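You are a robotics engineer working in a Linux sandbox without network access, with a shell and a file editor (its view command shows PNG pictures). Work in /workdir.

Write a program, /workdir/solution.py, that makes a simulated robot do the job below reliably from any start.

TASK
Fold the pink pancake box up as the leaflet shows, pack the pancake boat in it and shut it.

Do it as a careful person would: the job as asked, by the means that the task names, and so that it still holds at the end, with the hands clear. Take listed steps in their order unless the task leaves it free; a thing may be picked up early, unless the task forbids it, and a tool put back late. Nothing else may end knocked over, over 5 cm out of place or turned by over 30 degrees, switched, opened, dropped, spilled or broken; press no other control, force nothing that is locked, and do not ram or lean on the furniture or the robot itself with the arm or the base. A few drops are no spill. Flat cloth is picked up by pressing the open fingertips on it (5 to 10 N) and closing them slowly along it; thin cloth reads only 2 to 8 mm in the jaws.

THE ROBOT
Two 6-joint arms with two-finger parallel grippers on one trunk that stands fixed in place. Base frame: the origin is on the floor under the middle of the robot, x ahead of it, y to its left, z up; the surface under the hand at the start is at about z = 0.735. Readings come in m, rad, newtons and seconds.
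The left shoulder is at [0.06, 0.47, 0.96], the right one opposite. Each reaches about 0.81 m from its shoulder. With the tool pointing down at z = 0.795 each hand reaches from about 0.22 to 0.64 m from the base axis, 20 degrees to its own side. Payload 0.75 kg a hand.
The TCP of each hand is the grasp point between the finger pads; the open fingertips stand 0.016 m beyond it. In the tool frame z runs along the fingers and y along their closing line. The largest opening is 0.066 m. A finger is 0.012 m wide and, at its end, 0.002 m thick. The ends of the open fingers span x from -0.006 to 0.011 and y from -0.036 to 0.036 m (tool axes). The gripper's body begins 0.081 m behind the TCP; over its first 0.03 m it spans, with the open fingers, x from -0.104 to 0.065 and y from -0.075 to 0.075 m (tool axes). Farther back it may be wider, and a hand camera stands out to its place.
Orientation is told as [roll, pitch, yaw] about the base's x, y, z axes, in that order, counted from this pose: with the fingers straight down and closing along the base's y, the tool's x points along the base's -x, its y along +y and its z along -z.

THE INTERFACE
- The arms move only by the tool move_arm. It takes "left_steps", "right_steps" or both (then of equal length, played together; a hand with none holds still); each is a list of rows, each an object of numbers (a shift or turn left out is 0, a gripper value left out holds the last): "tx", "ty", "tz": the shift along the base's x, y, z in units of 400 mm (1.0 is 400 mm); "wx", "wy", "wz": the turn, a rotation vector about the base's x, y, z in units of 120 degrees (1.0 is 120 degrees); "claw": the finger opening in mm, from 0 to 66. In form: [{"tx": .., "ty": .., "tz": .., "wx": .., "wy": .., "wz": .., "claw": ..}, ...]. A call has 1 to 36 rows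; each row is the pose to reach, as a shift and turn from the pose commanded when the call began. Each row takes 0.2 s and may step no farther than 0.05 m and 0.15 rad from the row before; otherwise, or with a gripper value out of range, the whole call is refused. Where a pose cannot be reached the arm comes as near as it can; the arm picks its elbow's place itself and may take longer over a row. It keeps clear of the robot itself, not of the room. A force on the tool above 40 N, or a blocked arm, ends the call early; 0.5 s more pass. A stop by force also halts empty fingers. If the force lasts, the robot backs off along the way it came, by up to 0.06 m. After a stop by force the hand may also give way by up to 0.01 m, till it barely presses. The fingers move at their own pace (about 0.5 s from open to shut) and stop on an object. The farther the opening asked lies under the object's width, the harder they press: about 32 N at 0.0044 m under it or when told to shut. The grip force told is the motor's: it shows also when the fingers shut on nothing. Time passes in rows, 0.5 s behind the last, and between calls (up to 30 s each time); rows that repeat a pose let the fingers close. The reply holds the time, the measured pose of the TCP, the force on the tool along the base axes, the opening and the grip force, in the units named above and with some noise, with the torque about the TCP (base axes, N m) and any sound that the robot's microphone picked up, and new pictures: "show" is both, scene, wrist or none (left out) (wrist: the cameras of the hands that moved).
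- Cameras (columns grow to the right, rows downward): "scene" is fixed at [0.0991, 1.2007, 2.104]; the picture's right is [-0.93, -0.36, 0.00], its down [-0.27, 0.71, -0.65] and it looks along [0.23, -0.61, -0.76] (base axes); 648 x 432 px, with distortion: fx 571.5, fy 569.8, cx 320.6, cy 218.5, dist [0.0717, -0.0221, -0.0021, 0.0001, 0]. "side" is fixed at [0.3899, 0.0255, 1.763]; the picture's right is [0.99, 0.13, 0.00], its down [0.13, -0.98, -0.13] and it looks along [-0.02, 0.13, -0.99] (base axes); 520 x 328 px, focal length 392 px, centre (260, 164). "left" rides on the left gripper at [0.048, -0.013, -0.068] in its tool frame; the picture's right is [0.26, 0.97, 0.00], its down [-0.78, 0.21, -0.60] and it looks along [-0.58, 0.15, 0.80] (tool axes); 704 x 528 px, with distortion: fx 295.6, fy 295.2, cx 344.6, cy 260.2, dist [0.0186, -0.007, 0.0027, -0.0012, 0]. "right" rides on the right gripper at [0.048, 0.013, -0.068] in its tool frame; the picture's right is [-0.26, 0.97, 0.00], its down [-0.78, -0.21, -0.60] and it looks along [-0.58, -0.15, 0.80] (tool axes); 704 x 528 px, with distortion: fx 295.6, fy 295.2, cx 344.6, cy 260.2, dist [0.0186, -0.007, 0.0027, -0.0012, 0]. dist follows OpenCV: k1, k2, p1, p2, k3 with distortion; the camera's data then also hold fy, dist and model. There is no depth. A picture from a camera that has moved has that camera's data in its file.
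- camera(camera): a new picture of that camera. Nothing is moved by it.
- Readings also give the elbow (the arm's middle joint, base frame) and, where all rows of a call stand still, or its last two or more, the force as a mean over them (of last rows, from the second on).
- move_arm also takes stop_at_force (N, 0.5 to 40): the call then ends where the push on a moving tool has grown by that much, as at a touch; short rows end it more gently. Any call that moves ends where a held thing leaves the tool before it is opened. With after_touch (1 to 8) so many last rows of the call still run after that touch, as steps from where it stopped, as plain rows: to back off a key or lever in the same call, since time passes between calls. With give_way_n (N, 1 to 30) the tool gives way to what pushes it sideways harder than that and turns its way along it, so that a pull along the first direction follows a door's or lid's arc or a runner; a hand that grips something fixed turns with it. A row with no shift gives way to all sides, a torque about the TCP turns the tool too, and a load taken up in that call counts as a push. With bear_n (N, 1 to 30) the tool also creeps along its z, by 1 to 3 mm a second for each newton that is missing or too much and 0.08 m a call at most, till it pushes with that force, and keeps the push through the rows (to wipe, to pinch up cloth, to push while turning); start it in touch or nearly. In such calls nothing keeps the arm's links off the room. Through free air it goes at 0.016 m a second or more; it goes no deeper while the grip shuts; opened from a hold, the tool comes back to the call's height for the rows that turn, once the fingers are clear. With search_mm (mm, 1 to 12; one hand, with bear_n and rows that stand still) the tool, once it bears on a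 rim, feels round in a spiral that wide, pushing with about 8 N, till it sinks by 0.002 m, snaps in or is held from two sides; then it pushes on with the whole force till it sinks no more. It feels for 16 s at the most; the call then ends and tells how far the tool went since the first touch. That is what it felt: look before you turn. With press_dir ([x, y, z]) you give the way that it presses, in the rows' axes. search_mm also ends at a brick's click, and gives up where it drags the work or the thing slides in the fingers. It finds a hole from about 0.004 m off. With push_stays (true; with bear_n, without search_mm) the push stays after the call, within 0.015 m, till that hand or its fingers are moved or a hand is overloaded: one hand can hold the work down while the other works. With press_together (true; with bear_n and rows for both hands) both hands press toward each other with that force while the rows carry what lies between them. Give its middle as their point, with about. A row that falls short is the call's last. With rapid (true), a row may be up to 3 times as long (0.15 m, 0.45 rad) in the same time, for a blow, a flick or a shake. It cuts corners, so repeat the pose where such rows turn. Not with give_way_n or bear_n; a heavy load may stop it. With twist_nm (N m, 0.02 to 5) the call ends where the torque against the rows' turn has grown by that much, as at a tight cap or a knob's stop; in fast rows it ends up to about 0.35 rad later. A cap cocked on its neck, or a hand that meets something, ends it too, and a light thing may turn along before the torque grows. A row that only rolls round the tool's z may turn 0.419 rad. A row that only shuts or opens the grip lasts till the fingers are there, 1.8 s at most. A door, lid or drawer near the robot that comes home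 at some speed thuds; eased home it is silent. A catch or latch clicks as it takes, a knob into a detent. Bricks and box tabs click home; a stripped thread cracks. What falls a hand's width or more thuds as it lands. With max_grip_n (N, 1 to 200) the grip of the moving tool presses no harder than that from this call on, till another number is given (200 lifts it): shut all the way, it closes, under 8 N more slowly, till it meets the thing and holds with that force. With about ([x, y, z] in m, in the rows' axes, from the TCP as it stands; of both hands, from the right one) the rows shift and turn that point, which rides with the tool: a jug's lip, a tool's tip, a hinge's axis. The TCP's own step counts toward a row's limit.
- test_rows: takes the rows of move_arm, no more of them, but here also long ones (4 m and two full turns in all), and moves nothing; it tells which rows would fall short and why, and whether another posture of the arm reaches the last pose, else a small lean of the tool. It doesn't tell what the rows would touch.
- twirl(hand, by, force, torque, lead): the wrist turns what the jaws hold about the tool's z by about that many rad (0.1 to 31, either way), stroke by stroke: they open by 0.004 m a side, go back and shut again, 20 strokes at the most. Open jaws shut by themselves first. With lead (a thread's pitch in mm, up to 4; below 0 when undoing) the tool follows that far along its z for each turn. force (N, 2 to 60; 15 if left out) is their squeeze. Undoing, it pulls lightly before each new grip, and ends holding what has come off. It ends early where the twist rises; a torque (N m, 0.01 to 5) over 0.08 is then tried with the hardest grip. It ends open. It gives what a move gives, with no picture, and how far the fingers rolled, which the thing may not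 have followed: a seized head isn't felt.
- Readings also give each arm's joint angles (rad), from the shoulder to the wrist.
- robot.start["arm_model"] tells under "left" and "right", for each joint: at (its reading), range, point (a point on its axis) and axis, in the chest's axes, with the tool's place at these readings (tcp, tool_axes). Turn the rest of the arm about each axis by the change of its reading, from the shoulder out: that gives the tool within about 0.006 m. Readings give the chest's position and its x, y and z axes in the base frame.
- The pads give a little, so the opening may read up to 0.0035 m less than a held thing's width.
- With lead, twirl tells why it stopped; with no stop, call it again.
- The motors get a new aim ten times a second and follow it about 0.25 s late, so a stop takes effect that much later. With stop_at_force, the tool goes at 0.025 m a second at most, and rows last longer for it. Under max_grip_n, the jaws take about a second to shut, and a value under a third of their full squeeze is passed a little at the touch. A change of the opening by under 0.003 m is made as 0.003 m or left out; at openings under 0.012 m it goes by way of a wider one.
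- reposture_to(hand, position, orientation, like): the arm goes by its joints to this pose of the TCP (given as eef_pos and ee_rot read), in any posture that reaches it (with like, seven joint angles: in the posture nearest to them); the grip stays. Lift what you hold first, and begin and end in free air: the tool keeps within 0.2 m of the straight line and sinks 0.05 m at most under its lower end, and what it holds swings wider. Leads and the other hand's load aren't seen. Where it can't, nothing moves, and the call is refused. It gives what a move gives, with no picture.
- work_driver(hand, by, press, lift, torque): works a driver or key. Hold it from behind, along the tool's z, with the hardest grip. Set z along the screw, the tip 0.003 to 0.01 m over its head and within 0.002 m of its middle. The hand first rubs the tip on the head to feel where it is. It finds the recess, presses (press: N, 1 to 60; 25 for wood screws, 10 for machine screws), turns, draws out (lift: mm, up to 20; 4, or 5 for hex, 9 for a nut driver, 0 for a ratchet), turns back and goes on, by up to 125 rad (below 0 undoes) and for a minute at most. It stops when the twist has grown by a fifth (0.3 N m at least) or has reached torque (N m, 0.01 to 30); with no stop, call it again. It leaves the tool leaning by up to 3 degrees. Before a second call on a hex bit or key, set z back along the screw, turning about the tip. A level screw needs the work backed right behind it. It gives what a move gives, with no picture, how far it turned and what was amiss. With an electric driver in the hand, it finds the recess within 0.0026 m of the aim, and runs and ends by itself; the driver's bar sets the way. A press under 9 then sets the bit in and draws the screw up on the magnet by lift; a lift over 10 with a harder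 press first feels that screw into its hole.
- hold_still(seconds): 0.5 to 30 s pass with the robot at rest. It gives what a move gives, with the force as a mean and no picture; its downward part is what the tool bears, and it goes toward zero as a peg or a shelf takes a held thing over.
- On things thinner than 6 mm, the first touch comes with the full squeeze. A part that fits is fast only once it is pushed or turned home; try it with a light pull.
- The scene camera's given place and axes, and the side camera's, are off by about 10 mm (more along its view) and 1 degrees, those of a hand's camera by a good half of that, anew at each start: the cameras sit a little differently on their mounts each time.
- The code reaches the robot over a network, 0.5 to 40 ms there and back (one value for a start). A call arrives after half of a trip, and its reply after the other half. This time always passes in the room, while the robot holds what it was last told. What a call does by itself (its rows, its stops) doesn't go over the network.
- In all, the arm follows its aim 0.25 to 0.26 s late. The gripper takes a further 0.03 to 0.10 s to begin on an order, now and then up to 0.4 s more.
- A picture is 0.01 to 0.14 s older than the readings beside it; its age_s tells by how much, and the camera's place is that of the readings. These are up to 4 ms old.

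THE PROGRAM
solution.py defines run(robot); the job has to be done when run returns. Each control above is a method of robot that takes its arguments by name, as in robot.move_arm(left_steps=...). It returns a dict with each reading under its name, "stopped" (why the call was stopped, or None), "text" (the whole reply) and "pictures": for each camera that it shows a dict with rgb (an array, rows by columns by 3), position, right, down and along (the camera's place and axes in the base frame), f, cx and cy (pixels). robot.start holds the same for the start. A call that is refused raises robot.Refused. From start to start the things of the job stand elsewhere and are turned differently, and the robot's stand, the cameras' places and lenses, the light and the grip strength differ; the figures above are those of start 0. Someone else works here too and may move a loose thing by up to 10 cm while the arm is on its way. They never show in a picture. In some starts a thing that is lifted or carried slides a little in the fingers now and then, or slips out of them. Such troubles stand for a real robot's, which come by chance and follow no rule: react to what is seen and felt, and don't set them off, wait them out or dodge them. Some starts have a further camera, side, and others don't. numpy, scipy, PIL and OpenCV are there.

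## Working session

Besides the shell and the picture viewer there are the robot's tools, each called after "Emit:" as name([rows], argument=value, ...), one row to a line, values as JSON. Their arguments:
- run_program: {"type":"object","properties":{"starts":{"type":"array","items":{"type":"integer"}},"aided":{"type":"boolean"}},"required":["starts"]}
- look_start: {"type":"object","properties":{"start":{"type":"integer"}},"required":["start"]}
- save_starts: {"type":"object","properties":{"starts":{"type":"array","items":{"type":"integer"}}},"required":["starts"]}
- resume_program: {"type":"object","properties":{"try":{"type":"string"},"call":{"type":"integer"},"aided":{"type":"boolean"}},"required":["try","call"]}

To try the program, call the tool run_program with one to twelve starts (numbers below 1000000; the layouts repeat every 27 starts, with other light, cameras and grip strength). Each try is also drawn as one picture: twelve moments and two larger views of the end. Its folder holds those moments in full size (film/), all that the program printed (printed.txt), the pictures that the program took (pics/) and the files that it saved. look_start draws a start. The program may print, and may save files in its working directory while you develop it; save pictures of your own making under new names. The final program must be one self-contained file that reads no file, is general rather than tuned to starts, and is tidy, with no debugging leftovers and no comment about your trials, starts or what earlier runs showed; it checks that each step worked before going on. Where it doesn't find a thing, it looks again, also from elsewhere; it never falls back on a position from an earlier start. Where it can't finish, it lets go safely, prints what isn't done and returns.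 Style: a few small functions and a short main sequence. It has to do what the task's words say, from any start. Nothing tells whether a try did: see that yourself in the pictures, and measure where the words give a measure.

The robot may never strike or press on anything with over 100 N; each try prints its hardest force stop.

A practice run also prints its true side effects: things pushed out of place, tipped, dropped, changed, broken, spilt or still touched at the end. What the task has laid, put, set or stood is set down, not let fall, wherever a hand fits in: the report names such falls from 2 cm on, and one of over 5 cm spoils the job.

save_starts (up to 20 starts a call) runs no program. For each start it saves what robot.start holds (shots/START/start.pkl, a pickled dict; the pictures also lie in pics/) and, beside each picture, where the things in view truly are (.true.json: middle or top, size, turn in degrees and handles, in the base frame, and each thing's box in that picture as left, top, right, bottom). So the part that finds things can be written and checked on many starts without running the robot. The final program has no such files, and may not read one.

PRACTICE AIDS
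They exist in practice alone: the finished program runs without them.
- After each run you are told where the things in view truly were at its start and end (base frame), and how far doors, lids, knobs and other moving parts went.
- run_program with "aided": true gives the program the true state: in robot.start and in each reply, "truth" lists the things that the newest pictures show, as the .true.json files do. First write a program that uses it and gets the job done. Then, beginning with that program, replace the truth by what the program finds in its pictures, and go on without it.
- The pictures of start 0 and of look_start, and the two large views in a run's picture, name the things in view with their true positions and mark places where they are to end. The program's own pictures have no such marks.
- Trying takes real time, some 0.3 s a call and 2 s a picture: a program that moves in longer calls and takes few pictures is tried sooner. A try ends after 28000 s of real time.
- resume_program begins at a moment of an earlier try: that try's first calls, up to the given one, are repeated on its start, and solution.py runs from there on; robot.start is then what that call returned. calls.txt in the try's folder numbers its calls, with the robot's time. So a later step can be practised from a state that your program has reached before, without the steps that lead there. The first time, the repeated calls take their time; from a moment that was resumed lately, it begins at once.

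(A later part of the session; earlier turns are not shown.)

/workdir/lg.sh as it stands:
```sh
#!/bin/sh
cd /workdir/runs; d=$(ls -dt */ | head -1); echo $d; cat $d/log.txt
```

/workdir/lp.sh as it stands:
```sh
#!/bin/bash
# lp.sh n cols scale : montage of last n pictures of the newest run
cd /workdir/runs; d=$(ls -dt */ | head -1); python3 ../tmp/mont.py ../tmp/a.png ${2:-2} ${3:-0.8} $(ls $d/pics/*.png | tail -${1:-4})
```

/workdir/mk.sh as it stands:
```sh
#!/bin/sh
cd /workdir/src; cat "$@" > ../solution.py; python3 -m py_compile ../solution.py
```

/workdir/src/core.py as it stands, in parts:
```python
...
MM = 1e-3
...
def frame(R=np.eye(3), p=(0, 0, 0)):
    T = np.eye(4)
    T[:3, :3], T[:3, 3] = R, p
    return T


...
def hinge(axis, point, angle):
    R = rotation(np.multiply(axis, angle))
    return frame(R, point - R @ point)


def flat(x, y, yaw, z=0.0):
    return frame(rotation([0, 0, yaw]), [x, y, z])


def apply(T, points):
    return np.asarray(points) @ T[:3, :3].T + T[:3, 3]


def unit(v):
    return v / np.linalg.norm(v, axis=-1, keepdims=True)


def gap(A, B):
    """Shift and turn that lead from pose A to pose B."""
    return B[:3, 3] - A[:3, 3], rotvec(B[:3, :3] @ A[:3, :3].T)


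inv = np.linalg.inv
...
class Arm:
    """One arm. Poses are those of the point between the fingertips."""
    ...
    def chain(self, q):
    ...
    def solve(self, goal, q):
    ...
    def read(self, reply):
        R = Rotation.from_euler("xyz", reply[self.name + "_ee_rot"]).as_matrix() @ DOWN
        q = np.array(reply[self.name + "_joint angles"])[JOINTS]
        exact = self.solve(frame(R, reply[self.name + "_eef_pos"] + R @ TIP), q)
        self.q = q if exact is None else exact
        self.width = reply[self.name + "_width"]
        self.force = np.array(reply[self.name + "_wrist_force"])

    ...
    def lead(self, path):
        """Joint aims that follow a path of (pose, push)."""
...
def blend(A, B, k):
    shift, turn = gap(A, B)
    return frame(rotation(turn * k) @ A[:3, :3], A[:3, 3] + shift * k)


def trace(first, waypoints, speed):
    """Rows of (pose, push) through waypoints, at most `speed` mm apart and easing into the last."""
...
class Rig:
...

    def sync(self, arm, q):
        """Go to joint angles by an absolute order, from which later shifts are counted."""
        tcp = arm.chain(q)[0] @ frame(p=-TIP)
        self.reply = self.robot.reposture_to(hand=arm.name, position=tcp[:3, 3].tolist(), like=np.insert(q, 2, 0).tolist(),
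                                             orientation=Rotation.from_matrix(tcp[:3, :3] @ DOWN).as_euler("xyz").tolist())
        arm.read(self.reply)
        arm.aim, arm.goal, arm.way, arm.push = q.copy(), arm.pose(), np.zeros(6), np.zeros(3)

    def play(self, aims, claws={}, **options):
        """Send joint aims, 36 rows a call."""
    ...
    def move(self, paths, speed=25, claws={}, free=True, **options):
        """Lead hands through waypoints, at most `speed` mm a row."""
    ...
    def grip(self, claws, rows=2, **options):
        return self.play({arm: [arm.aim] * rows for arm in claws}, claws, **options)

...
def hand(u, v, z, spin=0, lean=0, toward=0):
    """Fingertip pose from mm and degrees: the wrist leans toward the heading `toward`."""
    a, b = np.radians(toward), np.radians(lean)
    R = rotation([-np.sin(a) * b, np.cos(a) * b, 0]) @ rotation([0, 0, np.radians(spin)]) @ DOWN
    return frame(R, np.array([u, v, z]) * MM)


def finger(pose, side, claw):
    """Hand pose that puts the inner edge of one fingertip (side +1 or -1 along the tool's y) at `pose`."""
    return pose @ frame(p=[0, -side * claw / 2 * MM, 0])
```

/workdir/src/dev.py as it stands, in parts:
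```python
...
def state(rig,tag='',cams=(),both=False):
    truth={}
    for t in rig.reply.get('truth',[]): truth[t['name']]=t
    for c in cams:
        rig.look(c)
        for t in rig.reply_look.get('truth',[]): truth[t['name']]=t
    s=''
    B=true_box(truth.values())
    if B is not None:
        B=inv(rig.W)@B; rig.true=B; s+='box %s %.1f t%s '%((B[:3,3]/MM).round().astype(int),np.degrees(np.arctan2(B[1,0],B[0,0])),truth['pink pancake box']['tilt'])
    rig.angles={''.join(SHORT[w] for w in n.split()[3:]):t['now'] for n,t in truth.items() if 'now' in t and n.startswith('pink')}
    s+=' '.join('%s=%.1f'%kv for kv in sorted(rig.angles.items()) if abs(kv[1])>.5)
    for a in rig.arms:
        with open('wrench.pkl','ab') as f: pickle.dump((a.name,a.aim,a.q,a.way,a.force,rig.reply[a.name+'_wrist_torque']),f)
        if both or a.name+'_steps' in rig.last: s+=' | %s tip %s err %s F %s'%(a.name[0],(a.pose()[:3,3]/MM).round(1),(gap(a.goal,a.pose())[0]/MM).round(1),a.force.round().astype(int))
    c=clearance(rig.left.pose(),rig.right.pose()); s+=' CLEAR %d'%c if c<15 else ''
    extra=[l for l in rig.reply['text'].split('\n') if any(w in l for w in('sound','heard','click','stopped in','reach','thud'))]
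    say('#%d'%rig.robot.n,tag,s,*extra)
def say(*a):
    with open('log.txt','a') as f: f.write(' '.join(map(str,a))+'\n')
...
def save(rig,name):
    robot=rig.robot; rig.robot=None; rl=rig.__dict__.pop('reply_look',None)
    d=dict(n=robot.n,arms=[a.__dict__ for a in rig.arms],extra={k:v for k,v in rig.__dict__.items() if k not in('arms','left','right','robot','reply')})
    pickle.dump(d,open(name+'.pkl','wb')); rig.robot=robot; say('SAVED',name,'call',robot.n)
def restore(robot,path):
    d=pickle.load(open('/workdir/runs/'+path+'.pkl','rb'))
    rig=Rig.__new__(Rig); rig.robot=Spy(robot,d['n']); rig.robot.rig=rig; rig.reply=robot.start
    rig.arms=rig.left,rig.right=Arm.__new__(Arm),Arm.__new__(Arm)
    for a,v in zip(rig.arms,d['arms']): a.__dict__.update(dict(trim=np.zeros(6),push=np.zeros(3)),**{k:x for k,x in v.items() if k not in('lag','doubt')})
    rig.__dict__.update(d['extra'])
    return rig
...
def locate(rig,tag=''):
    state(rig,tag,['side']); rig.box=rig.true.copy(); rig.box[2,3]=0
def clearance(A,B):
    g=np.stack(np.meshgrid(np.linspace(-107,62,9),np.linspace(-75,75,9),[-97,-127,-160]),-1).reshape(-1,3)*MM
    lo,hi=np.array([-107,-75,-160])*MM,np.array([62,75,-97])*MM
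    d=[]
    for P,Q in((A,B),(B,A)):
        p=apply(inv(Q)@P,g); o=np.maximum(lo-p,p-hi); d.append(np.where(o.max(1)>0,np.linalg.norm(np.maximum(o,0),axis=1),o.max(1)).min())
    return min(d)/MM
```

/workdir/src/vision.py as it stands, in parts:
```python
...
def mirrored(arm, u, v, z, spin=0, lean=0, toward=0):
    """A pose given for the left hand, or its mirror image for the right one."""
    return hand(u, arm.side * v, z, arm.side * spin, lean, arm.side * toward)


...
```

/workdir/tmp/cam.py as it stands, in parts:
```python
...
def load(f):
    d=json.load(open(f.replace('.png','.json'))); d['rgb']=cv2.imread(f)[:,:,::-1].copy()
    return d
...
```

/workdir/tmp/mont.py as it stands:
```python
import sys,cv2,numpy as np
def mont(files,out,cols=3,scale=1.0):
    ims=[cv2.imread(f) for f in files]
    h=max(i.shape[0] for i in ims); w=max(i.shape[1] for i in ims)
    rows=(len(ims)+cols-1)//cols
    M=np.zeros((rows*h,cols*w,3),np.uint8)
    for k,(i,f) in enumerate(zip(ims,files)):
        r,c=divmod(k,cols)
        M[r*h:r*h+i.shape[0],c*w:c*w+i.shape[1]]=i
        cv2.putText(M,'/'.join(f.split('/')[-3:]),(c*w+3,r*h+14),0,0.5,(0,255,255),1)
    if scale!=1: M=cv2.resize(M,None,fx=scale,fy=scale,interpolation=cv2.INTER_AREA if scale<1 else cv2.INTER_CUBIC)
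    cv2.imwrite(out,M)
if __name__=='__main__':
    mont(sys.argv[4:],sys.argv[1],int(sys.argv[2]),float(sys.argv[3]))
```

```bash
cd /workdir && ./lg.sh | cut -c1-170; ./lp.sh 2 2 0.9
```

```text
024_start10/
#62  box [ 0 -1  1] -0.0 t0 LbE=98.4 RbE=98.4 | r tip [ 83.6 -98.6  74.1] err [ 1.6 -1.6 -0.9] F [ 0  0 -5]
#65 gripped w=1.8 box [0 0 1] -0.0 t0 LbE=90.0 RbE=98.4 | l tip [90.  95.  28.6] err [-1.   1.  -2.9] F [ 1 -1  6]
#67 wall 20 box [0 0 3] -0.0 t3 LbE=89.9 RbE=98.4 bW=14.7 | l tip [79.8 95.1 41.6] err [0.9 1.1 0.9] F [ 9 -8 -2]
#69 wall 45 box [ 0 -1  4] -0.0 t4 LbE=90.0 RbE=98.3 bW=15.1 | l tip [81.1 93.2 43.8] err [-2.6 -0.8 -1.5] F [ 5 -8 -3]
#71 wall 68 box [ 7 -2  3] -0.0 t2 LbE=89.6 RbE=98.3 bW=14.7 | l tip [91.6 92.9 41.8] err [-1.6 -1.1 -0.6] F [0 0 3]
SAVED raised call 72
#73  box [ 8 -2  3] 0.6 t2 LbE=89.7 RbE=98.3 bW=14.8 | l tip [91.6 92.9 41.8] err [-1.6 -1.1 -0.6] F [0 0 3]
#76 lid 55 box [ 8 -1  2] 0.6 t2 LbE=89.8 RbE=98.3 bW=14.8 | r tip [124.5 -51.3 102.9] err [ 0.8 -0.7 -0.1] F [-5 -5  1]
#78 lid 40 box [ 8 -1  2] 0.6 t2 LbE=89.8 RbE=98.3 bW=14.8 | r tip [134.9 -50.9  92.3] err [-0.4 -0.4 -0.1] F [-5 -5  3]
#80 lid 20 box [ 8 -1  2] 0.6 t2 LbE=89.8 RbE=98.3 bW=14.8 | r tip [145.2 -50.6  73.5] err [-0.5 -0.2 -0.8] F [-5 -4  2]
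#82 lid 0 box [ 8 -1  2] 0.6 t2 LbE=89.9 RbE=98.3 bW=14.8 | r tip [148.9 -50.6  52.8] err [-0.4 -0.3 -1. ] F [-4 -4  2]
#83  box [ 8 -1  2] 0.6 t2 LbE=89.9 RbE=98.3 bW=14.8 | r tip [148.9 -50.6  52.8] err [-0.4 -0.3 -1. ] F [-4 -4  2]
```

View /workdir/runs/024_start10/film.png

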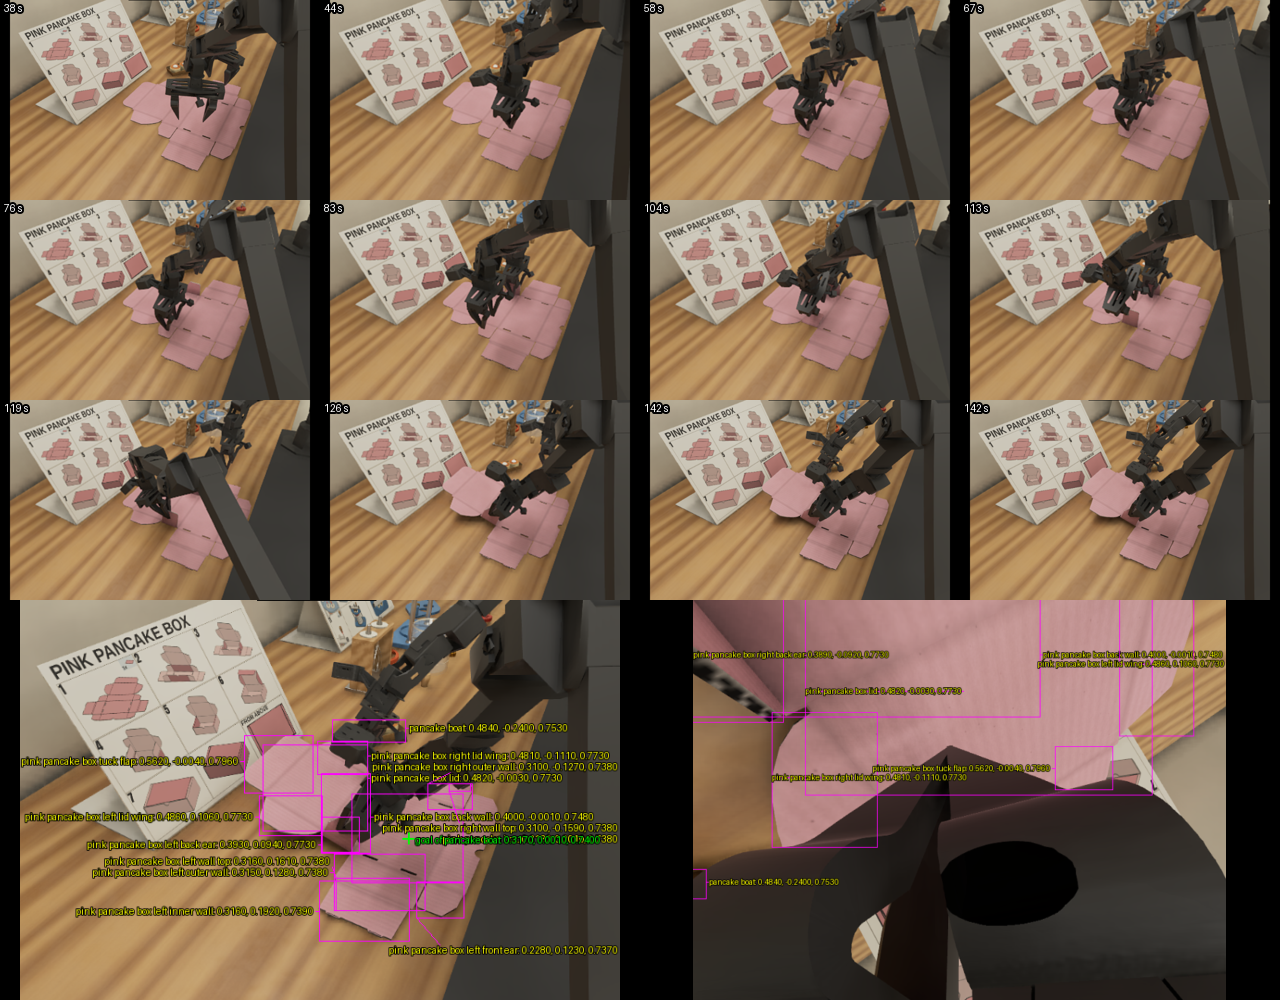

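```bash
cd /workdir && tail -25 runs/024_start10/calls.txt | cut -c1-220; ls runs/024_start10/film runs/024_start10/pics | tail -30
```

```text
59 112.5 s move_arm
60 112.5 s camera
61 114.9 s move_arm
62 114.9 s camera
63 117.8 s move_arm
64 119.3 s move_arm
65 119.4 s camera
66 121.5 s move_arm
67 121.5 s camera
68 123.7 s move_arm
69 123.7 s camera
70 125.8 s move_arm
71 125.8 s camera
72 132.3 s hold_still
73 132.4 s camera
74 134.7 s move_arm
75 137.0 s move_arm
76 137.1 s camera
77 138.4 s move_arm
78 138.4 s camera
79 139.9 s move_arm
80 139.9 s camera
81 141.5 s move_arm
82 141.5 s camera
83 141.5 s camera
06_104s.png
07_113s.png
08_119s.png
09_126s.png
10_142s.png
11_142s.png

runs/024_start10/pics:
079_side.json
079_side.png
083_side.json
083_side.png
085_side.json
085_side.png
087_side.json
087_side.png
090_side.json
090_side.png
092_side.json
092_side.png
096_side.json
096_side.png
098_side.json
098_side.png
100_side.json
100_side.png
102_side.json
102_side.png
103_scene.json
103_scene.png
```

```bash
cd /workdir
cat > src/fold.py <<'EOF'


# ---------------------------------------------------------------- folding

UP = np.array([0.0, 0.0, 1.0])


def heading(angle):
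    return np.array([np.cos(np.radians(angle)), np.sin(np.radians(angle)), 0])


class Crease:
    """A level crease through (u, v); its flap reaches `length` mm toward the heading `out`."""

    def __init__(self, u, v, out, length, width, spin=0):
        self.point, self.out, self.length, self.width, self.spin = np.array([u, v, 1.0]), out, length, width, spin
        self.way = heading(out)

    def along(self, angle):
        return self.way * np.cos(np.radians(angle)) + UP * np.sin(np.radians(angle))

    def spring(self, radius, angle):
        """The force that holds the flap at this angle."""
        return 0.85 * self.width * min(np.radians(angle), 0.42 * np.radians(angle) + 0.1) / radius * self.along(angle + 90)

    def pad(self, radius, angle, lean, claw):
        """Pose with the tip of the outer finger on the flap."""
        pose = hand(*(self.point + radius * self.along(angle)), self.spin, lean, self.out)
        return finger(pose, np.sign(pose[:3, 1] @ self.way), claw)


def raised(pose, height):
    return frame(p=[0, 0, height * MM]) @ pose


def placed(rig, waypoints):
    """Waypoints given in the box's frame, in the frame that the arms work in."""
    return [(rig.box @ w[0], rig.box[:3, :3] @ w[1]) if isinstance(w, tuple) else rig.box @ w for w in waypoints]


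def lifted(pose, height):
    return raised(pose, max(0, height - pose[2, 3] / MM))


def travel(rig, arm, pose, claw, height=85):
    """Go over the walls to a pose."""
    pose = rig.box @ pose
    rig.move({arm: [lifted(arm.goal, height), lifted(pose, height), pose]}, claws={arm: claw})


def hold(rig, arm, pose, force=16, claw=0):
    """Pin the card to the table."""
    travel(rig, arm, raised(pose, 6), claw)
    rig.move({arm: placed(rig, [pose, (pose, -force * UP)])}, speed=4)


def leave(rig, arm, height=85):
    rig.move({arm: [arm.goal, lifted(arm.goal, height)]}, free=False)


def work(rig, arm, waypoints, speed, claw=None):
    """Work on the card with one hand while the other braces against its pushes."""
    path = trace((arm.goal, arm.push), placed(rig, waypoints), speed)
    other = rig.other(arm)
    aims = {arm: arm.lead(path)}
    if other.push[2] < -5:
        aims[other] = other.lead([(other.goal, np.r_[-0.7 * push[:2], other.push[2]]) for _, push in path])
    return rig.play(aims, {arm: claw})


def prise(rig, arm, crease, top=42, force=8, claw=40):
    """Bear on a flap's cut edge with one fingertip and lift it until the crease takes a set."""
    reach = crease.length

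    def bear(angle):
        return crease.pad(reach - 1, angle, 5, claw), -force * crease.along(angle) + crease.spring(reach, angle) + min(1, angle / 12) * crease.along(angle + 90)
    outside = crease.pad(reach + 3, 0, 5, claw)
    travel(rig, arm, raised(outside, 6), claw)
    work(rig, arm, [(raised(outside, -0.7), -UP)] + [bear(a) for a in np.arange(0, top + 1, 3)] + [bear(top)] * 5, 2)
    state(rig,'  prised',['side'],both=True)
    work(rig, arm, [crease.pad(reach + 1, top, 5, claw), crease.pad(reach + 9, top - 5, 10, claw)], 4)


def overfold(rig, arm, crease, top, seconds, claw=40, lean=25):
    """Reach under a raised flap and lay it over."""
    reach, radius = crease.length, crease.length - 11
    path = [crease.pad(reach + 9, 20, lean, claw), crease.pad(reach + 6, 5, lean, claw), crease.pad(reach - 5, 6, lean, claw)]
    arc = [(crease.pad(radius, a, lean, claw), crease.spring(radius, a)) for a in np.r_[np.arange(20, top, 12), top]]
    work(rig, arm, path + arc, 6, claw)
    state(rig,'  over',['side'],both=True)
    rig.robot.hold_still(seconds=seconds)
    back = [crease.pad(radius, a, lean, claw) for a in np.arange(top - 15, 60, -15)] + [crease.pad(reach + 25, 65, lean, claw)]
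    work(rig, arm, back, 10)


def hold_floor(rig, arm):
    hold(rig, arm, mirrored(arm, 30, 25, 4, 0, 30, 90))


def ear_grip(arm, wall, lean, h, s):
    return hand(*apply(hinge([0, -1, 0], np.array([59, 0, 1.5]), np.radians(wall)), [59 + h, 95 * arm.side, 1.5 + s]), 0, lean, 0)


def turn_front_ear(rig, arm, width=15):
    """Lead the ear round with the inner finger, then squeeze it against the wall."""
    def peg(u, v, z=36, claw=50):
        return mirrored(arm, u - claw / 2, v, z, 90, 10, 90)
    travel(rig, arm, peg(-82, 125), 50)
    work(rig, arm, [peg(-62, 125), peg(-42, 120), peg(-32, 105), peg(-30, 85), peg(-30, 62)], 6)
    state(rig,'  led',['side'])
    for claw in (38, 26, width):
        work(rig, arm, [peg(-61 + claw, 60, claw=claw)] * 2, 6, claw)
    state(rig,'  squeezed',['side'])
    rig.robot.hold_still(seconds=6)
    work(rig, arm, [peg(-25, 60)], 6, 50)
    leave(rig, arm)
EOF
python3 - <<'EOF'
import re
s=open('/workdir/src/core.py').read()
s=s.replace('''    def sync(self, arm, q):''','''    def other(self, arm):
        return self.right if arm is self.left else self.left

    def sync(self, arm, q):''')
open('/workdir/src/core.py','w').write(s)
s=open('/workdir/src/dev.py').read()
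i=s.index('def clearance')
s=s[:i]+'''PARTS=[((-38,-75,-125),(12,75,-90)),((-107,-21,-150),(-38,21,-105)),((12,-25,-110),(62,25,-75)),((-35,-30,-220),(25,30,-125)),((-25,-45,-90),(18,45,-55))]
def clearance(A,B):
    d=[]
    g=np.concatenate([np.stack(np.meshgrid(*[np.linspace(a,b,6) for a,b in zip(lo,hi)]),-1).reshape(-1,3) for lo,hi in PARTS])*MM
    for P,Q in((A,B),(B,A)):
        p=apply(inv(Q)@P,g)/MM
        for lo,hi in PARTS:
            o=np.maximum(np.array(lo)-p,p-np.array(hi)); d.append(np.where(o.max(1)>0,np.linalg.norm(np.maximum(o,0),axis=1),o.max(1)).min())
    return min(d)
'''
s=s.replace("(a.pose()[:3,3]/MM).round(1),(gap(a.goal,a.pose())[0]/MM).round(1),a.force.round().astype(int))","(a.pose()[:3,3]/MM).round().astype(int),(gap(a.goal,a.pose())[0]/MM).round().astype(int),a.force.round().astype(int))")
s=s.replace("'%s=%.1f'%kv for kv in sorted(rig.angles.items()) if abs(kv[1])>.5","'%s=%.0f'%kv for kv in sorted(rig.angles.items()) if abs(kv[1])>.7")
s=s.replace("    say('#%d'%rig.robot.n,tag,s,*extra)","    say('#%d'%rig.robot.n,tag,' '.join(s.replace('[ ','[').split()).replace('[ ','['),*extra)")
open('/workdir/src/dev.py','w').write(s)
EOF
cat > src/exp.py <<'EOF'
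def drag(rig, goal, force=6):
    spots={a:mirrored(a,0,125,4,0,25,90) for a in rig.arms}
    rig.move({a:[lifted(a.goal,85),lifted(rig.box@p,85),raised(rig.box@p,6)] for a,p in spots.items()},claws={a:0 for a in rig.arms})
    paths={}
    for a,p in spots.items():
        A,B=rig.box@p,goal@p; pull=0.35*force*unit(gap(A,B)[0])-force*UP
        paths[a]=[A,(A,-force*UP),(A,pull)]+[(blend(rig.box,goal,k)@p,pull) for k in np.linspace(0,1,12)]+[(B,-force*UP),B,raised(B,4)]
    rig.move(paths,speed=8,free=False)
    rig.move({a:[lifted(a.goal,85)] for a in rig.arms})
def run(robot):
    rig=restore(robot,'021_start10/ears'); L,R=rig.arms
    locate(rig)
    rig.move({L:[mirrored(L,60,170,95)]})
    hold(rig,R,mirrored(R,-10,30,4,0,30,90))
    h,s=30,38
    travel(rig,L,ear_grip(L,0,25,h,s),30)
    rig.grip({L:0},4); state(rig,'gripped',['side'])
    wall=Crease(59,0,0,58,190)
    def at(a): return ear_grip(L,a,25-a*0.55,h,s), np.linalg.norm(wall.spring(48,a+12))*wall.along(a+52+90)
    for a0,a1 in ((0,30),(30,60),(60,90)):
        work(rig,L,[at(b) for b in np.linspace(a0,a1,5)[1:]],5); state(rig,'wall %d'%a1,['side'])
    rig.robot.hold_still(seconds=6)
    work(rig,L,[at(b)[0] for b in (80,70,60,50)],6); rig.grip({L:30},3); state(rig,'released',['side'])
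    leave(rig,L,100); leave(rig,R); locate(rig,'free')
    drag(rig,flat(.05,0,0)); locate(rig,'dragged')
    save(rig,'raised')
    hold_floor(rig,L); locate(rig,'held')
    prise(rig,R,Crease(-59,-27,180,57.8,190,-90)); state(rig,'free',['side'])
    overfold(rig,R,Crease(-59,-55,180,57.8,190,-90),160,8); locate(rig,'free')
    save(rig,'front')
    turn_front_ear(rig,R); state(rig,'free',['side','scene'])
    save(rig,'ear1')
EOF
./mk.sh core.py vision.py fold.py dev.py exp.py
```

```text
(no output)
```

Emit:
resume_program(try="021_start10", call=61, aided=true)

```text
start 10: the program crashed; ended at 171 s after 35 calls; force stops 0; side effects: pancake box is still touched; picture: runs/025_start10/film.png
truly, at the start (base frame, m): pink pancake box middle [0.305, 0.002, 0.736], turned -92.0 degrees; pancake boat middle [0.484, -0.24, 0.753], turned 55.0 degrees; pink pancake box inside top [0.309, 0.001, 0.738], turned -92.0 degrees; pink pancake box left outer wall middle [0.309, 0.129, 0.736], turned to -0.0 degrees (shut 90.0, open 0.0); pink pancake box left back ear middle [0.395, 0.12, 0.736], turned to 0.0 degrees (shut 90.0, open 0.0); pink pancake box left wall top middle [0.31, 0.161, 0.736], turned to 0.0 degrees (shut 90.0, open 0.0); pink pancake box left inner wall middle [0.311, 0.193, 0.736], turned to 0.0 degrees (shut 90.0, open 0.0); pink pancake box right inner wall middle [0.3, -0.19, 0.736], turned to 0.0 degrees (shut 90.0, open 0.0); pink pancake box back wall middle [0.393, -0.001, 0.736], turned to -0.0 degrees (shut 90.0, open 0.0); pink pancake box left front ear middle [0.222, 0.125, 0.736], turned to -0.0 degrees (shut 90.0, open 0.0); pink pancake box right wall top middle [0.301, -0.158, 0.736], turned to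 0.0 degrees (shut 90.0, open 0.0); pink pancake box left lid wing middle [0.484, 0.105, 0.736], turned to 0.0 degrees (shut 90.0, open 0.0); pink pancake box right outer wall middle [0.302, -0.126, 0.736], turned to -0.0 degrees (shut 90.0, open 0.0); pink pancake box front wall middle [0.218, 0.004, 0.736], turned to 0.0 degrees (shut 90.0, open 0.0); pink pancake box right back ear middle [0.389, -0.122, 0.736], turned to 0.0 degrees (shut 90.0, open 0.0); pink pancake box lid middle [0.48, -0.003, 0.736], turned to -0.0 degrees (shut 90.0, open 0.0)
truly, at the end (base frame, m): pink pancake box middle [0.346, 0.0, 0.736], turned -91.0 degrees; pancake boat middle [0.484, -0.24, 0.753], turned 55.0 degrees; pink pancake box inside top [0.35, 0.0, 0.738], turned -91.0 degrees; pink pancake box back wall middle [0.432, -0.001, 0.748], turned to 22.2 degrees (shut 90.0, open 0.0); pink pancake box front wall middle [0.259, 0.0, 0.737], turned to 0.0 degrees (shut 90.0, open 0.0); pink pancake box left back ear middle [0.422, 0.094, 0.771], turned to 90.2 degrees (shut 90.0, open 0.0); pink pancake box left outer wall middle [0.348, 0.127, 0.737], turned to 0.0 degrees (shut 90.0, open 0.0); pink pancake box right front ear middle [0.259, -0.121, 0.737], turned to 0.0 degrees (shut 90.0, open 0.0); pink pancake box left wall top middle [0.348, 0.159, 0.737], turned to 0.1 degrees (shut 90.0, open 0.0); pink pancake box right back ear middle [0.42, -0.092, 0.771], turned to 98.3 degrees (shut 90.0, open 0.0); pink pancake box lid middle [0.512, -0.002, 0.78], turned to -0.2 degrees (shut 90.0, open 0.0); pink pancake box right outer wall middle [0.345, -0.128, 0.737], turned to 0.0 degrees (shut 90.0, open 0.0); pink pancake box left front ear middle [0.261, 0.121, 0.737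], turned to 0.2 degrees (shut 90.0, open 0.0); pink pancake box left lid wing middle [0.514, 0.106, 0.781], turned to 0.2 degrees (shut 90.0, open 0.0); pink pancake box left inner wall middle [0.348, 0.191, 0.737], turned to -0.0 degrees (shut 90.0, open 0.0); pink pancake box right wall top middle [0.345, -0.16, 0.737], turned to 0.1 degrees (shut 90.0, open 0.0)
truly, parts that move: pink pancake box left outer wall turns from 90 (shut) to 0 (open) degrees: -0 at the start, -0 to 0.3 on the way, 0 at the end; pink pancake box left back ear turns from 90 (shut) to 0 (open) degrees: 0 at the start, 0 to 98.4 on the way, 90.2 at the end; pink pancake box left wall top turns from 90 (shut) to 0 (open) degrees: 0 at the start, 0 to 0.1 on the way, 0.1 at the end; pink pancake box left inner wall turns from 90 (shut) to 0 (open) degrees: 0 at the start, 0 to 0 on the way, -0 at the end; pink pancake box right inner wall turns from 90 (shut) to 0 (open) degrees: 0 at the start, 0 to 0 on the way, -0 at the end; pink pancake box back wall turns from 90 (shut) to 0 (open) degrees: -0 at the start, -0 to 51.9 on the way, 22.2 at the end; pink pancake box left front ear turns from 90 (shut) to 0 (open) degrees: -0 at the start, -0 to 0.2 on the way, 0.2 at the end; pink pancake box right wall top turns from 90 (shut) to 0 (open) degrees: 0 at the start, 0 to 0.1 on the way, 0.1 at the end
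Traceback (most recent call last):
  File "solution.py", line 623, in run
    overfold(rig,R,Crease(-59,-55,180,57.8,190,-90),160,8); locate(rig,'free')
    ~~~~~~~~^^^^^^^^^^^^^^^^^^^^^^^^^^^^^^^^^^^^^^^^^^^^^^
  File "solution.py", line 495, in overfold
    work(rig, arm, path + arc, 6, claw)
    ~~~~^^^^^^^^^^^^^^^^^^^^^^^^^^^^^^^
  File "solution.py", line 471, in work
    aims = {arm: arm.lead(path)}
                 ~~~~~~~~^^^^^^
  File "solution.py", line 136, in lead
    wanted = self.joints(self.goal, last)
  File "solution.py", line 121, in joints
    raise Unfinished(f"the {self.name} hand cannot reach {goal[:3, 3].round(3)}")
<run_path>.Unfinished: the right hand cannot reach [-0.053 -0.034  0.043]
```

```bash
cd /workdir && ./lg.sh | cut -c1-200
```

```text
025_start10/
#62  box [0 -1 1] -0.0 t0 LbE=98 RbE=98 | r tip [84 -99 74] err [2 -2 -1] F [0 0 -5]
#68 gripped box [1 0 0] -0.0 t0 LbE=90 RbE=98 | l tip [88 95 37] err [-1 1 -3] F [2 -2 4]
#70 wall 30 box [-3 2 0] 2.3 t0 LbE=90 RbE=98 bW=16 | l tip [69 99 43] err [3 5 -6] F [11 -8 -8] | r tip [-11 -29 3] err [-2 2 -1] F [-5 -4 20]
#72 wall 60 box [-5 2 0] 3.4 t0 LbE=89 RbE=98 bW=33 | l tip [51 101 46] err [10 7 0] F [12 -6 -3] | r tip [-13 -28 3] err [-3 3 -1] F [-5 -3 20]
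#74 wall 90 box [-5 2 0] 3.4 t0 LbE=91 RbE=98 bW=51 | l tip [38 99 45] err [17 5 14] F [1 6 25] | r tip [-13 -28 3] err [-3 3 -1] F [-3 -1 21]
#78 released box [-5 2 0] 3.4 t0 LbE=90 RbE=98 bW=23 | l tip [51 96 47] err [2 2 -2] F [-4 6 1]
#81 free box [-5 3 1] 3.4 t0 LbE=90 RbE=98 bW=23 | r tip [-10 -31 83] err [0 0 -2] F [0 0 -5]
#85 dragged box [41 -1 1] 1.1 t0 LbE=90 RbE=98 bW=22 | l tip [51 125 84] err [1 0 -1] F [0 0 -5] | r tip [49 -125 83] err [-1 0 -2] F [0 0 -4]
SAVED raised call 85
#88 held box [41 -1 0] 1.1 t0 LbE=90 RbE=98 bW=22 | l tip [70 25 3] err [0 1 -1] F [1 0 23]
STOPPED None ["row 21 (row 21: the arm would meet the robot's body; short by 0.005 m and 0.0 rad)"]
STOPPED None ["row 3 (row 3: the arm would meet the robot's body; short by 0.004 m and 0.0 rad)"]
#94   prised box [41 -1 0] 1.1 t0 LbE=90 RbE=98 bW=22 | l tip [70 25 4] err [0 0 0] F [-1 3 3] | r tip [-60 -30 17] err [0 0 0] F [0 0 0]
#96 free box [41 -1 0] 1.1 t0 LbE=90 RbE=98 bW=22 | r tip [-52 -29 44] err [-1 1 0] F [3 8 -3]
```

```bash
cd /workdir && cat > tmp/off.py <<'EOF'
import sys,pickle
sys.path.insert(0,'/workdir')
src=''.join(open('/workdir/src/'+f).read() for f in ('core.py','vision.py','fold.py','dev.py'))
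exec(src)
start=pickle.load(open('/workdir/shots/10/start.pkl','rb'))
L,R=Arm('left',start),Arm('right',start)
def ik(arm,pose,box=flat(.355,0,0,.735)):
    q=arm.q0.copy(); q[:]=[-arm.side*.95,0.5,0.9,0,1.7,-arm.side*.95]
    A=arm.chain(q)[0]; B=box@pose
    for k in np.linspace(0,1,12):
        q=arm.solve(blend(A,B,k),q)
        if q is None: return None
    return q
def show(arm,pose,tag='',**k):
    q=ik(arm,pose,**k)
    if q is None: print(tag,'UNREACHABLE'); return
    bad=(q<arm.limits[:,0]+.03)|(q>arm.limits[:,1]-.03)
    print(tag,np.degrees(q).round().astype(int),'LIMIT' if bad.any() else '')
EOF
cat > tmp/t1.py <<'EOF'
exec(open('/workdir/tmp/off.py').read())
print(np.degrees(R.limits).round())
for spin in (-90,0,90,180):
    show(R,hand(-100,-34,43,spin,25,180),'R spin %d'%spin)
    show(R,hand(-100,-34,43,spin,0,180),'   upright')
EOF
python3 tmp/t1.py
```

```text
[[-175.  175.]
 [-104.   70.]
 [   2.  178.]
 [-175.  175.]
 [-105.  126.]
 [-175.  175.]]
R spin -90 [ 77  35  97 -34  48 189] LIMIT
   upright [ 66  37  88   0  55 156] 
R spin 0 [ 76  35  96 -33  48  99] 
   upright [66 38 86  0 56 65] 
R spin 90 [ 77  36  95 -33  49   9] 
   upright [ 66  38  86   0  56 -24] 
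R spin 180 [ 77  35  96 -34  48 280] LIMIT
   upright [ 66  37  87   0  56 246] LIMIT
```

```bash
cd /workdir
python3 - <<'EOF'
s=open('/workdir/src/fold.py').read()
s=s.replace("def prise(rig, arm, crease, top=42, force=8, claw=40):","def prise(rig, arm, crease, top=42, force=8, claw=64):")
s=s.replace('''def overfold(rig, arm, crease, top, seconds, claw=40, lean=25):''','''def overfold(rig, arm, crease, top, seconds, claw=64, lean=10):''')
s=s.replace('''arc = [(crease.pad(radius, a, lean, claw), crease.spring(radius, a))''','''arc = [(crease.pad(radius, a, lean + a / 12, claw), crease.spring(radius, a))''')
s=s.replace('''back = [crease.pad(radius, a, lean, claw) for a in np.arange(top - 15, 60, -15)] + [crease.pad(reach + 25, 65, lean, claw)]''','''back = [crease.pad(radius, a, lean + a / 12, claw) for a in np.arange(top - 15, 60, -15)] + [crease.pad(reach + 20, 65, lean, claw)]''')
open('/workdir/src/fold.py','w').write(s)
s=open('/workdir/src/exp.py').read()
i=s.index('def run')
s=s[:i]+'''def run(robot):
    rig=restore(robot,'021_start10/ears'); L,R=rig.arms
    locate(rig)
    rig.move({L:[mirrored(L,60,170,95)]})
    hold(rig,R,mirrored(R,-10,30,4,0,30,90))
    h,s=30,35
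    travel(rig,L,ear_grip(L,0,28,h,s),30)
    rig.grip({L:0},4); state(rig,'gripped',['side'])
    wall=Crease(59,0,0,58,190)
    def at(a): return ear_grip(L,a,28-a,h,s), 0.6*np.linalg.norm(wall.spring(46,a+12))*wall.along(a+50+90)
    for a0,a1 in ((0,35),(35,72)):
        work(rig,L,[at(b) for b in np.linspace(a0,a1,5)[1:]],5); state(rig,'wall %d'%a1,['side'])
    rig.robot.hold_still(seconds=6)
    work(rig,L,[at(b)[0] for b in (60,50,40)],6); rig.grip({L:30},3); state(rig,'released',['side'])
    leave(rig,L,100); leave(rig,R); locate(rig,'free')
    drag(rig,flat(.058,0,0)); locate(rig,'dragged')
    save(rig,'raised')
    hold_floor(rig,L); locate(rig,'held')
    prise(rig,R,Crease(-59,-27,180,57.8,190,90),top=48); state(rig,'free',['side'])
    overfold(rig,R,Crease(-59,-58,180,57.8,190,90),160,8); locate(rig,'free')
    save(rig,'front')
    turn_front_ear(rig,R); state(rig,'free',['side','scene'])
    save(rig,'ear1')
'''
open('/workdir/src/exp.py','w').write(s)
EOF
./mk.sh core.py vision.py fold.py dev.py exp.py
```

```text
(no output)
```

Emit:
resume_program(try="021_start10", call=61, aided=true)

```text
start 10: the program crashed; ended at 196 s after 38 calls; force stops 0; side effects: pancake box is still touched; picture: runs/026_start10/film.png
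truly, at the start (base frame, m): pink pancake box middle [0.305, 0.002, 0.736], turned -92.0 degrees; pancake boat middle [0.484, -0.24, 0.753], turned 55.0 degrees; pink pancake box inside top [0.309, 0.001, 0.738], turned -92.0 degrees; pink pancake box left outer wall middle [0.309, 0.129, 0.736], turned to -0.0 degrees (shut 90.0, open 0.0); pink pancake box left back ear middle [0.395, 0.12, 0.736], turned to 0.0 degrees (shut 90.0, open 0.0); pink pancake box left wall top middle [0.31, 0.161, 0.736], turned to 0.0 degrees (shut 90.0, open 0.0); pink pancake box left inner wall middle [0.311, 0.193, 0.736], turned to 0.0 degrees (shut 90.0, open 0.0); pink pancake box right inner wall middle [0.3, -0.19, 0.736], turned to 0.0 degrees (shut 90.0, open 0.0); pink pancake box back wall middle [0.393, -0.001, 0.736], turned to -0.0 degrees (shut 90.0, open 0.0); pink pancake box left front ear middle [0.222, 0.125, 0.736], turned to -0.0 degrees (shut 90.0, open 0.0); pink pancake box right wall top middle [0.301, -0.158, 0.736], turned to 0.0 degrees (shut 90.0, open 0.0); pink pancake box left lid wing middle [0.484, 0.105, 0.736], turned to 0.0 degrees (shut 90.0, open 0.0); pink pancake box right outer wall middle [0.302, -0.126, 0.736], turned to -0.0 degrees (shut 90.0, open 0.0); pink pancake box front wall middle [0.218, 0.004, 0.736], turned to 0.0 degrees (shut 90.0, open 0.0); pink pancake box right back ear middle [0.389, -0.122, 0.736], turned to 0.0 degrees (shut 90.0, open 0.0); pink pancake box lid middle [0.48, -0.003, 0.736], turned to -0.0 degrees (shut 90.0, open 0.0)
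truly, at the end (base frame, m): pink pancake box middle [0.354, -0.001, 0.736], turned -91.0 degrees; pancake boat middle [0.484, -0.24, 0.753], turned 55.0 degrees; pink pancake box inside top [0.358, -0.001, 0.738], turned -91.0 degrees; pink pancake box back wall middle [0.438, -0.002, 0.751], turned to 30.1 degrees (shut 90.0, open 0.0); pink pancake box left back ear middle [0.425, 0.094, 0.773], turned to 89.8 degrees (shut 90.0, open 0.0); pink pancake box left outer wall middle [0.356, 0.127, 0.737], turned to 0.0 degrees (shut 90.0, open 0.0); pink pancake box front wall middle [0.266, 0.0, 0.737], turned to 0.0 degrees (shut 90.0, open 0.0); pink pancake box right front ear middle [0.266, -0.121, 0.737], turned to 0.0 degrees (shut 90.0, open 0.0); pink pancake box right back ear middle [0.423, -0.093, 0.773], turned to 98.1 degrees (shut 90.0, open 0.0); pink pancake box right outer wall middle [0.353, -0.128, 0.737], turned to 0.0 degrees (shut 90.0, open 0.0); pink pancake box left wall top middle [0.356, 0.159, 0.737], turned to 0.1 degrees (shut 90.0, open 0.0); pink pancake box lid middle [0.514, -0.003, 0.793], turned to -1.1 degrees (shut 90.0, open 0.0); pink pancake box left front ear middle [0.269, 0.121, 0.737], turned to 0.2 degrees (shut 90.0, open 0.0); pink pancake box left lid wing middle [0.516, 0.106, 0.794], turned to 0.2 degrees (shut 90.0, open 0.0); pink pancake box right wall top middle [0.352, -0.16, 0.737], turned to 0.0 degrees (shut 90.0, open 0.0); pink pancake box left inner wall middle [0.357, 0.191, 0.737], turned to -0.0 degrees (shut 90.0, open 0.0)
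truly, parts that move: pink pancake box left outer wall turns from 90 (shut) to 0 (open) degrees: -0 at the start, -0 to 0.3 on the way, 0 at the end; pink pancake box left back ear turns from 90 (shut) to 0 (open) degrees: 0 at the start, 0 to 98.4 on the way, 89.8 at the end; pink pancake box left wall top turns from 90 (shut) to 0 (open) degrees: 0 at the start, 0 to 0.1 on the way, 0.1 at the end; pink pancake box left inner wall turns from 90 (shut) to 0 (open) degrees: 0 at the start, 0 to 0 on the way, -0 at the end; pink pancake box right inner wall turns from 90 (shut) to 0 (open) degrees: 0 at the start, 0 to 0 on the way, -0 at the end; pink pancake box back wall turns from 90 (shut) to 0 (open) degrees: -0 at the start, -0 to 66.8 on the way, 30.1 at the end; pink pancake box left front ear turns from 90 (shut) to 0 (open) degrees: -0 at the start, -0 to 0.2 on the way, 0.2 at the end; pink pancake box right wall top turns from 90 (shut) to 0 (open) degrees: 0 at the start, 0 to 0.1 on the way, 0 at the end
Traceback (most recent call last):
  File "solution.py", line 625, in run
    turn_front_ear(rig,R); state(rig,'free',['side','scene'])
    ~~~~~~~~~~~~~~^^^^^^^
  File "solution.py", line 514, in turn_front_ear
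    travel(rig, arm, peg(-82, 125), 50)
    ~~~~~~^^^^^^^^^^^^^^^^^^^^^^^^^^^^^
  File "solution.py", line 454, in travel
    rig.move({arm: [lifted(arm.goal, height), lifted(pose, height), pose]}, claws={arm: claw})
    ~~~~~~~~^^^^^^^^^^^^^^^^^^^^^^^^^^^^^^^^^^^^^^^^^^^^^^^^^^^^^^^^^^^^^^^^^^^^^^^^^^^^^^^^^^
  File "solution.py", line 219, in move
    aims = {arm: arm.lead(trace((arm.goal, arm.push), waypoints, speed)) for arm, waypoints in paths.items()}
                 ~~~~~~~~^^^^^^^^^^^^^^^^^^^^^^^^^^^^^^^^^^^^^^^^^^^^^^^
  File "solution.py", line 136, in lead
    wanted = self.joints(self.goal, last)
  File "solution.py", line 121, in joints
    raise Unfinished(f"the {self.name} hand cannot reach {goal[:3, 3].round(3)}")
<run_path>.Unfinished: the right hand cannot reach [-0.047 -0.116  0.085]
```

```bash
cd /workdir && ./lg.sh | cut -c1-200
```

```text
026_start10/
#62  box [0 -1 1] -0.0 t0 LbE=98 RbE=98 | r tip [84 -99 74] err [2 -2 -1] F [0 0 -5]
#68 gripped box [0 -1 0] -0.0 t0 LbE=89 RbE=98 | l tip [87 95 32] err [-2 1 -5] F [-8 6 1]
#70 wall 35 box [-1 0 0] 1.1 t0 LbE=90 RbE=98 bW=34 | l tip [63 96 42] err [-1 2 -5] F [8 -9 -8] | r tip [-9 -31 3] err [1 0 -1] F [0 2 20]
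#72 wall 72 box [-2 0 0] 1.1 t0 LbE=89 RbE=98 bW=67 lid=-1 | l tip [39 96 39] err [4 2 -1] F [5 -1 3] | r tip [-10 -31 3] err [0 0 -1] F [-1 0 22]
#76 released box [-2 1 0] 1.7 t0 LbE=90 RbE=98 bW=33 lid=-1 | l tip [60 98 43] err [1 4 -5] F [0 2 0]
#79 free box [-2 0 0] 1.7 t0 LbE=90 RbE=98 bW=32 lid=-1 | r tip [-9 -32 84] err [1 -1 -1] F [0 0 -4]
#83 dragged box [48 -1 1] 0.6 t0 LbE=90 RbE=98 Rlidwing=-1 bW=30 | l tip [58 126 84] err [0 1 -1] F [-1 0 -5] | r tip [57 -124 84] err [-1 1 -1] F [0 0 -4]
SAVED raised call 83
#86 held box [48 -1 0] 0.6 t0 LbE=90 RbE=98 bW=30 lid=-1 | l tip [79 24 3] err [1 0 -1] F [0 -1 20]
#90   prised box [49 -1 0] 1.1 t0 LbE=90 RbE=98 bW=30 lid=-1 | l tip [79 24 3] err [1 -1 -1] F [2 2 22] | r tip [9 -41 42] err [26 -13 -4] F [0 0 -4]
#92 free box [49 -1 0] 1.1 t0 LbE=90 RbE=98 bW=30 lid=-1 | l tip [79 24 3] err [1 -1 -1] F [-3 4 27] | r tip [-28 -29 51] err [0 0 -1] F [4 9 -3]
STOPPED None ["row 8 (row 8: the arm would meet the robot's body; short by 0.003 m and 0.0 rad)"]
#96   over box [49 -2 0] 1.1 t0 LbE=90 RbE=98 bW=30 lid=-1 | l tip [79 24 4] err [0 0 0] F [-4 4 6] | r tip [-41 -58 26] err [0 0 0] F [-1 -3 0]
#99 free box [49 -2 0] 1.1 t0 LbE=90 RbE=98 bW=30 lid=-1 | r tip [-12 -59 77] err [0 0 0] F [-1 1 -5]
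SAVED front call 99
```

```bash
cd /workdir && python3 - <<'EOF'
s=open('/workdir/src/fold.py').read()
s=s.replace("return mirrored(arm, u - claw / 2, v, z, 90, 10, 90)","return mirrored(arm, u - claw / 2, v, z, -90, 10, 90)")
open('/workdir/src/fold.py','w').write(s)
s=open('/workdir/src/exp.py').read()
i=s.index('def run')
open('/workdir/src/drag.py','w').write(s[:i])
s='''def run(robot):
    rig=restore(robot,'026_start10/raised'); L,R=rig.arms
    locate(rig); drag(rig,flat(.063,0,0)); locate(rig,'dragged')
    hold_floor(rig,L); locate(rig,'held')
    save(rig,'held')
    arm=R; crease=Crease(-59,-27,180,57.8,190,90); claw=64; force=8; reach=crease.length
    def bear(angle):
        return crease.pad(reach - 1, angle, 5, claw), -force * crease.along(angle) + crease.spring(reach, angle) + min(1, angle / 12) * crease.along(angle + 90)
    outside = crease.pad(reach + 3, 0, 5, claw)
    travel(rig, arm, raised(outside, 6), claw); state(rig,'above',['side','right'])
    work(rig, arm, [(raised(outside, -0.7), -UP)],2); state(rig,'down',['side','right'])
    work(rig, arm, [bear(0)],2); state(rig,'bear',['side','right'])
    for a in (4,10,20,35):
        work(rig, arm, [bear(a)],2); state(rig,'bear %d'%a,['side']+['right']*(a==4))
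'''
open('/workdir/src/exp.py','w').write(s)
EOF
./mk.sh core.py vision.py fold.py dev.py drag.py exp.py
```

```text
(no output)
```

Emit:
resume_program(try="026_start10", call=83, aided=true)

```text
start 10: the program ran to its end; ended at 183 s after 26 calls; force stops 0; side effects: pancake box is still touched; picture: runs/027_start10/film.png
truly, at the start (base frame, m): pink pancake box middle [0.305, 0.002, 0.736], turned -92.0 degrees; pancake boat middle [0.484, -0.24, 0.753], turned 55.0 degrees; pink pancake box inside top [0.309, 0.001, 0.738], turned -92.0 degrees; pink pancake box left outer wall middle [0.309, 0.129, 0.736], turned to -0.0 degrees (shut 90.0, open 0.0); pink pancake box left back ear middle [0.395, 0.12, 0.736], turned to 0.0 degrees (shut 90.0, open 0.0); pink pancake box left wall top middle [0.31, 0.161, 0.736], turned to 0.0 degrees (shut 90.0, open 0.0); pink pancake box left inner wall middle [0.311, 0.193, 0.736], turned to 0.0 degrees (shut 90.0, open 0.0); pink pancake box right inner wall middle [0.3, -0.19, 0.736], turned to 0.0 degrees (shut 90.0, open 0.0); pink pancake box back wall middle [0.393, -0.001, 0.736], turned to -0.0 degrees (shut 90.0, open 0.0); pink pancake box left front ear middle [0.222, 0.125, 0.736], turned to -0.0 degrees (shut 90.0, open 0.0); pink pancake box right wall top middle [0.301, -0.158, 0.736], turned to 0.0 degrees (shut 90.0, open 0.0); pink pancake box left lid wing middle [0.484, 0.105, 0.736], turned to 0.0 degrees (shut 90.0, open 0.0); pink pancake box right outer wall middle [0.302, -0.126, 0.736], turned to -0.0 degrees (shut 90.0, open 0.0); pink pancake box front wall middle [0.218, 0.004, 0.736], turned to 0.0 degrees (shut 90.0, open 0.0); pink pancake box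 right back ear middle [0.389, -0.122, 0.736], turned to 0.0 degrees (shut 90.0, open 0.0); pink pancake box lid middle [0.48, -0.003, 0.736], turned to -0.0 degrees (shut 90.0, open 0.0)
truly, at the end (base frame, m): pink pancake box middle [0.368, 0.0, 0.736], turned -91.0 degrees; pancake boat middle [0.484, -0.24, 0.753], turned 55.0 degrees; pink pancake box inside top [0.372, 0.0, 0.738], turned -91.0 degrees; pink pancake box back wall middle [0.452, -0.001, 0.751], turned to 30.1 degrees (shut 90.0, open 0.0); pink pancake box front wall middle [0.28, 0.001, 0.737], turned to 0.0 degrees (shut 90.0, open 0.0); pink pancake box left back ear middle [0.439, 0.094, 0.773], turned to 89.8 degrees (shut 90.0, open 0.0); pink pancake box left outer wall middle [0.37, 0.128, 0.737], turned to 0.0 degrees (shut 90.0, open 0.0); pink pancake box right front ear middle [0.28, -0.12, 0.737], turned to 0.0 degrees (shut 90.0, open 0.0); pink pancake box right outer wall middle [0.367, -0.127, 0.737], turned to 0.0 degrees (shut 90.0, open 0.0); pink pancake box right back ear middle [0.437, -0.092, 0.773], turned to 98.1 degrees (shut 90.0, open 0.0); pink pancake box left wall top middle [0.37, 0.16, 0.737], turned to 0.1 degrees (shut 90.0, open 0.0); pink pancake box lid middle [0.527, -0.002, 0.794], turned to -1.0 degrees (shut 90.0, open 0.0); pink pancake box right wall top middle [0.366, -0.16, 0.737], turned to 0.1 degrees (shut 90.0, open 0.0); pink pancake box left front ear middle [0.283, 0.122, 0.737], turned to 0.2 degrees (shut 90.0, open 0.0); pink pancake box left lid wing middle [0.53, 0.107, 0.794], turned to 0.2 degrees (shut 90.0, open 0.0); pink pancake box left inner wall middle [0.37, 0.192, 0.737], turned to -0.0 degrees (shut 90.0, open 0.0)
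truly, parts that move: pink pancake box left outer wall turns from 90 (shut) to 0 (open) degrees: -0 at the start, -0 to 0.3 on the way, 0 at the end; pink pancake box left back ear turns from 90 (shut) to 0 (open) degrees: 0 at the start, 0 to 98.4 on the way, 89.8 at the end; pink pancake box left wall top turns from 90 (shut) to 0 (open) degrees: 0 at the start, 0 to 0.1 on the way, 0.1 at the end; pink pancake box left inner wall turns from 90 (shut) to 0 (open) degrees: 0 at the start, 0 to 0 on the way, -0 at the end; pink pancake box right inner wall turns from 90 (shut) to 0 (open) degrees: 0 at the start, 0 to 0 on the way, -0 at the end; pink pancake box back wall turns from 90 (shut) to 0 (open) degrees: -0 at the start, -0 to 66.8 on the way, 30.1 at the end; pink pancake box left front ear turns from 90 (shut) to 0 (open) degrees: -0 at the start, -0 to 0.2 on the way, 0.2 at the end; pink pancake box right wall top turns from 90 (shut) to 0 (open) degrees: 0 at the start, 0 to 0.1 on the way, 0.1 at the end
```

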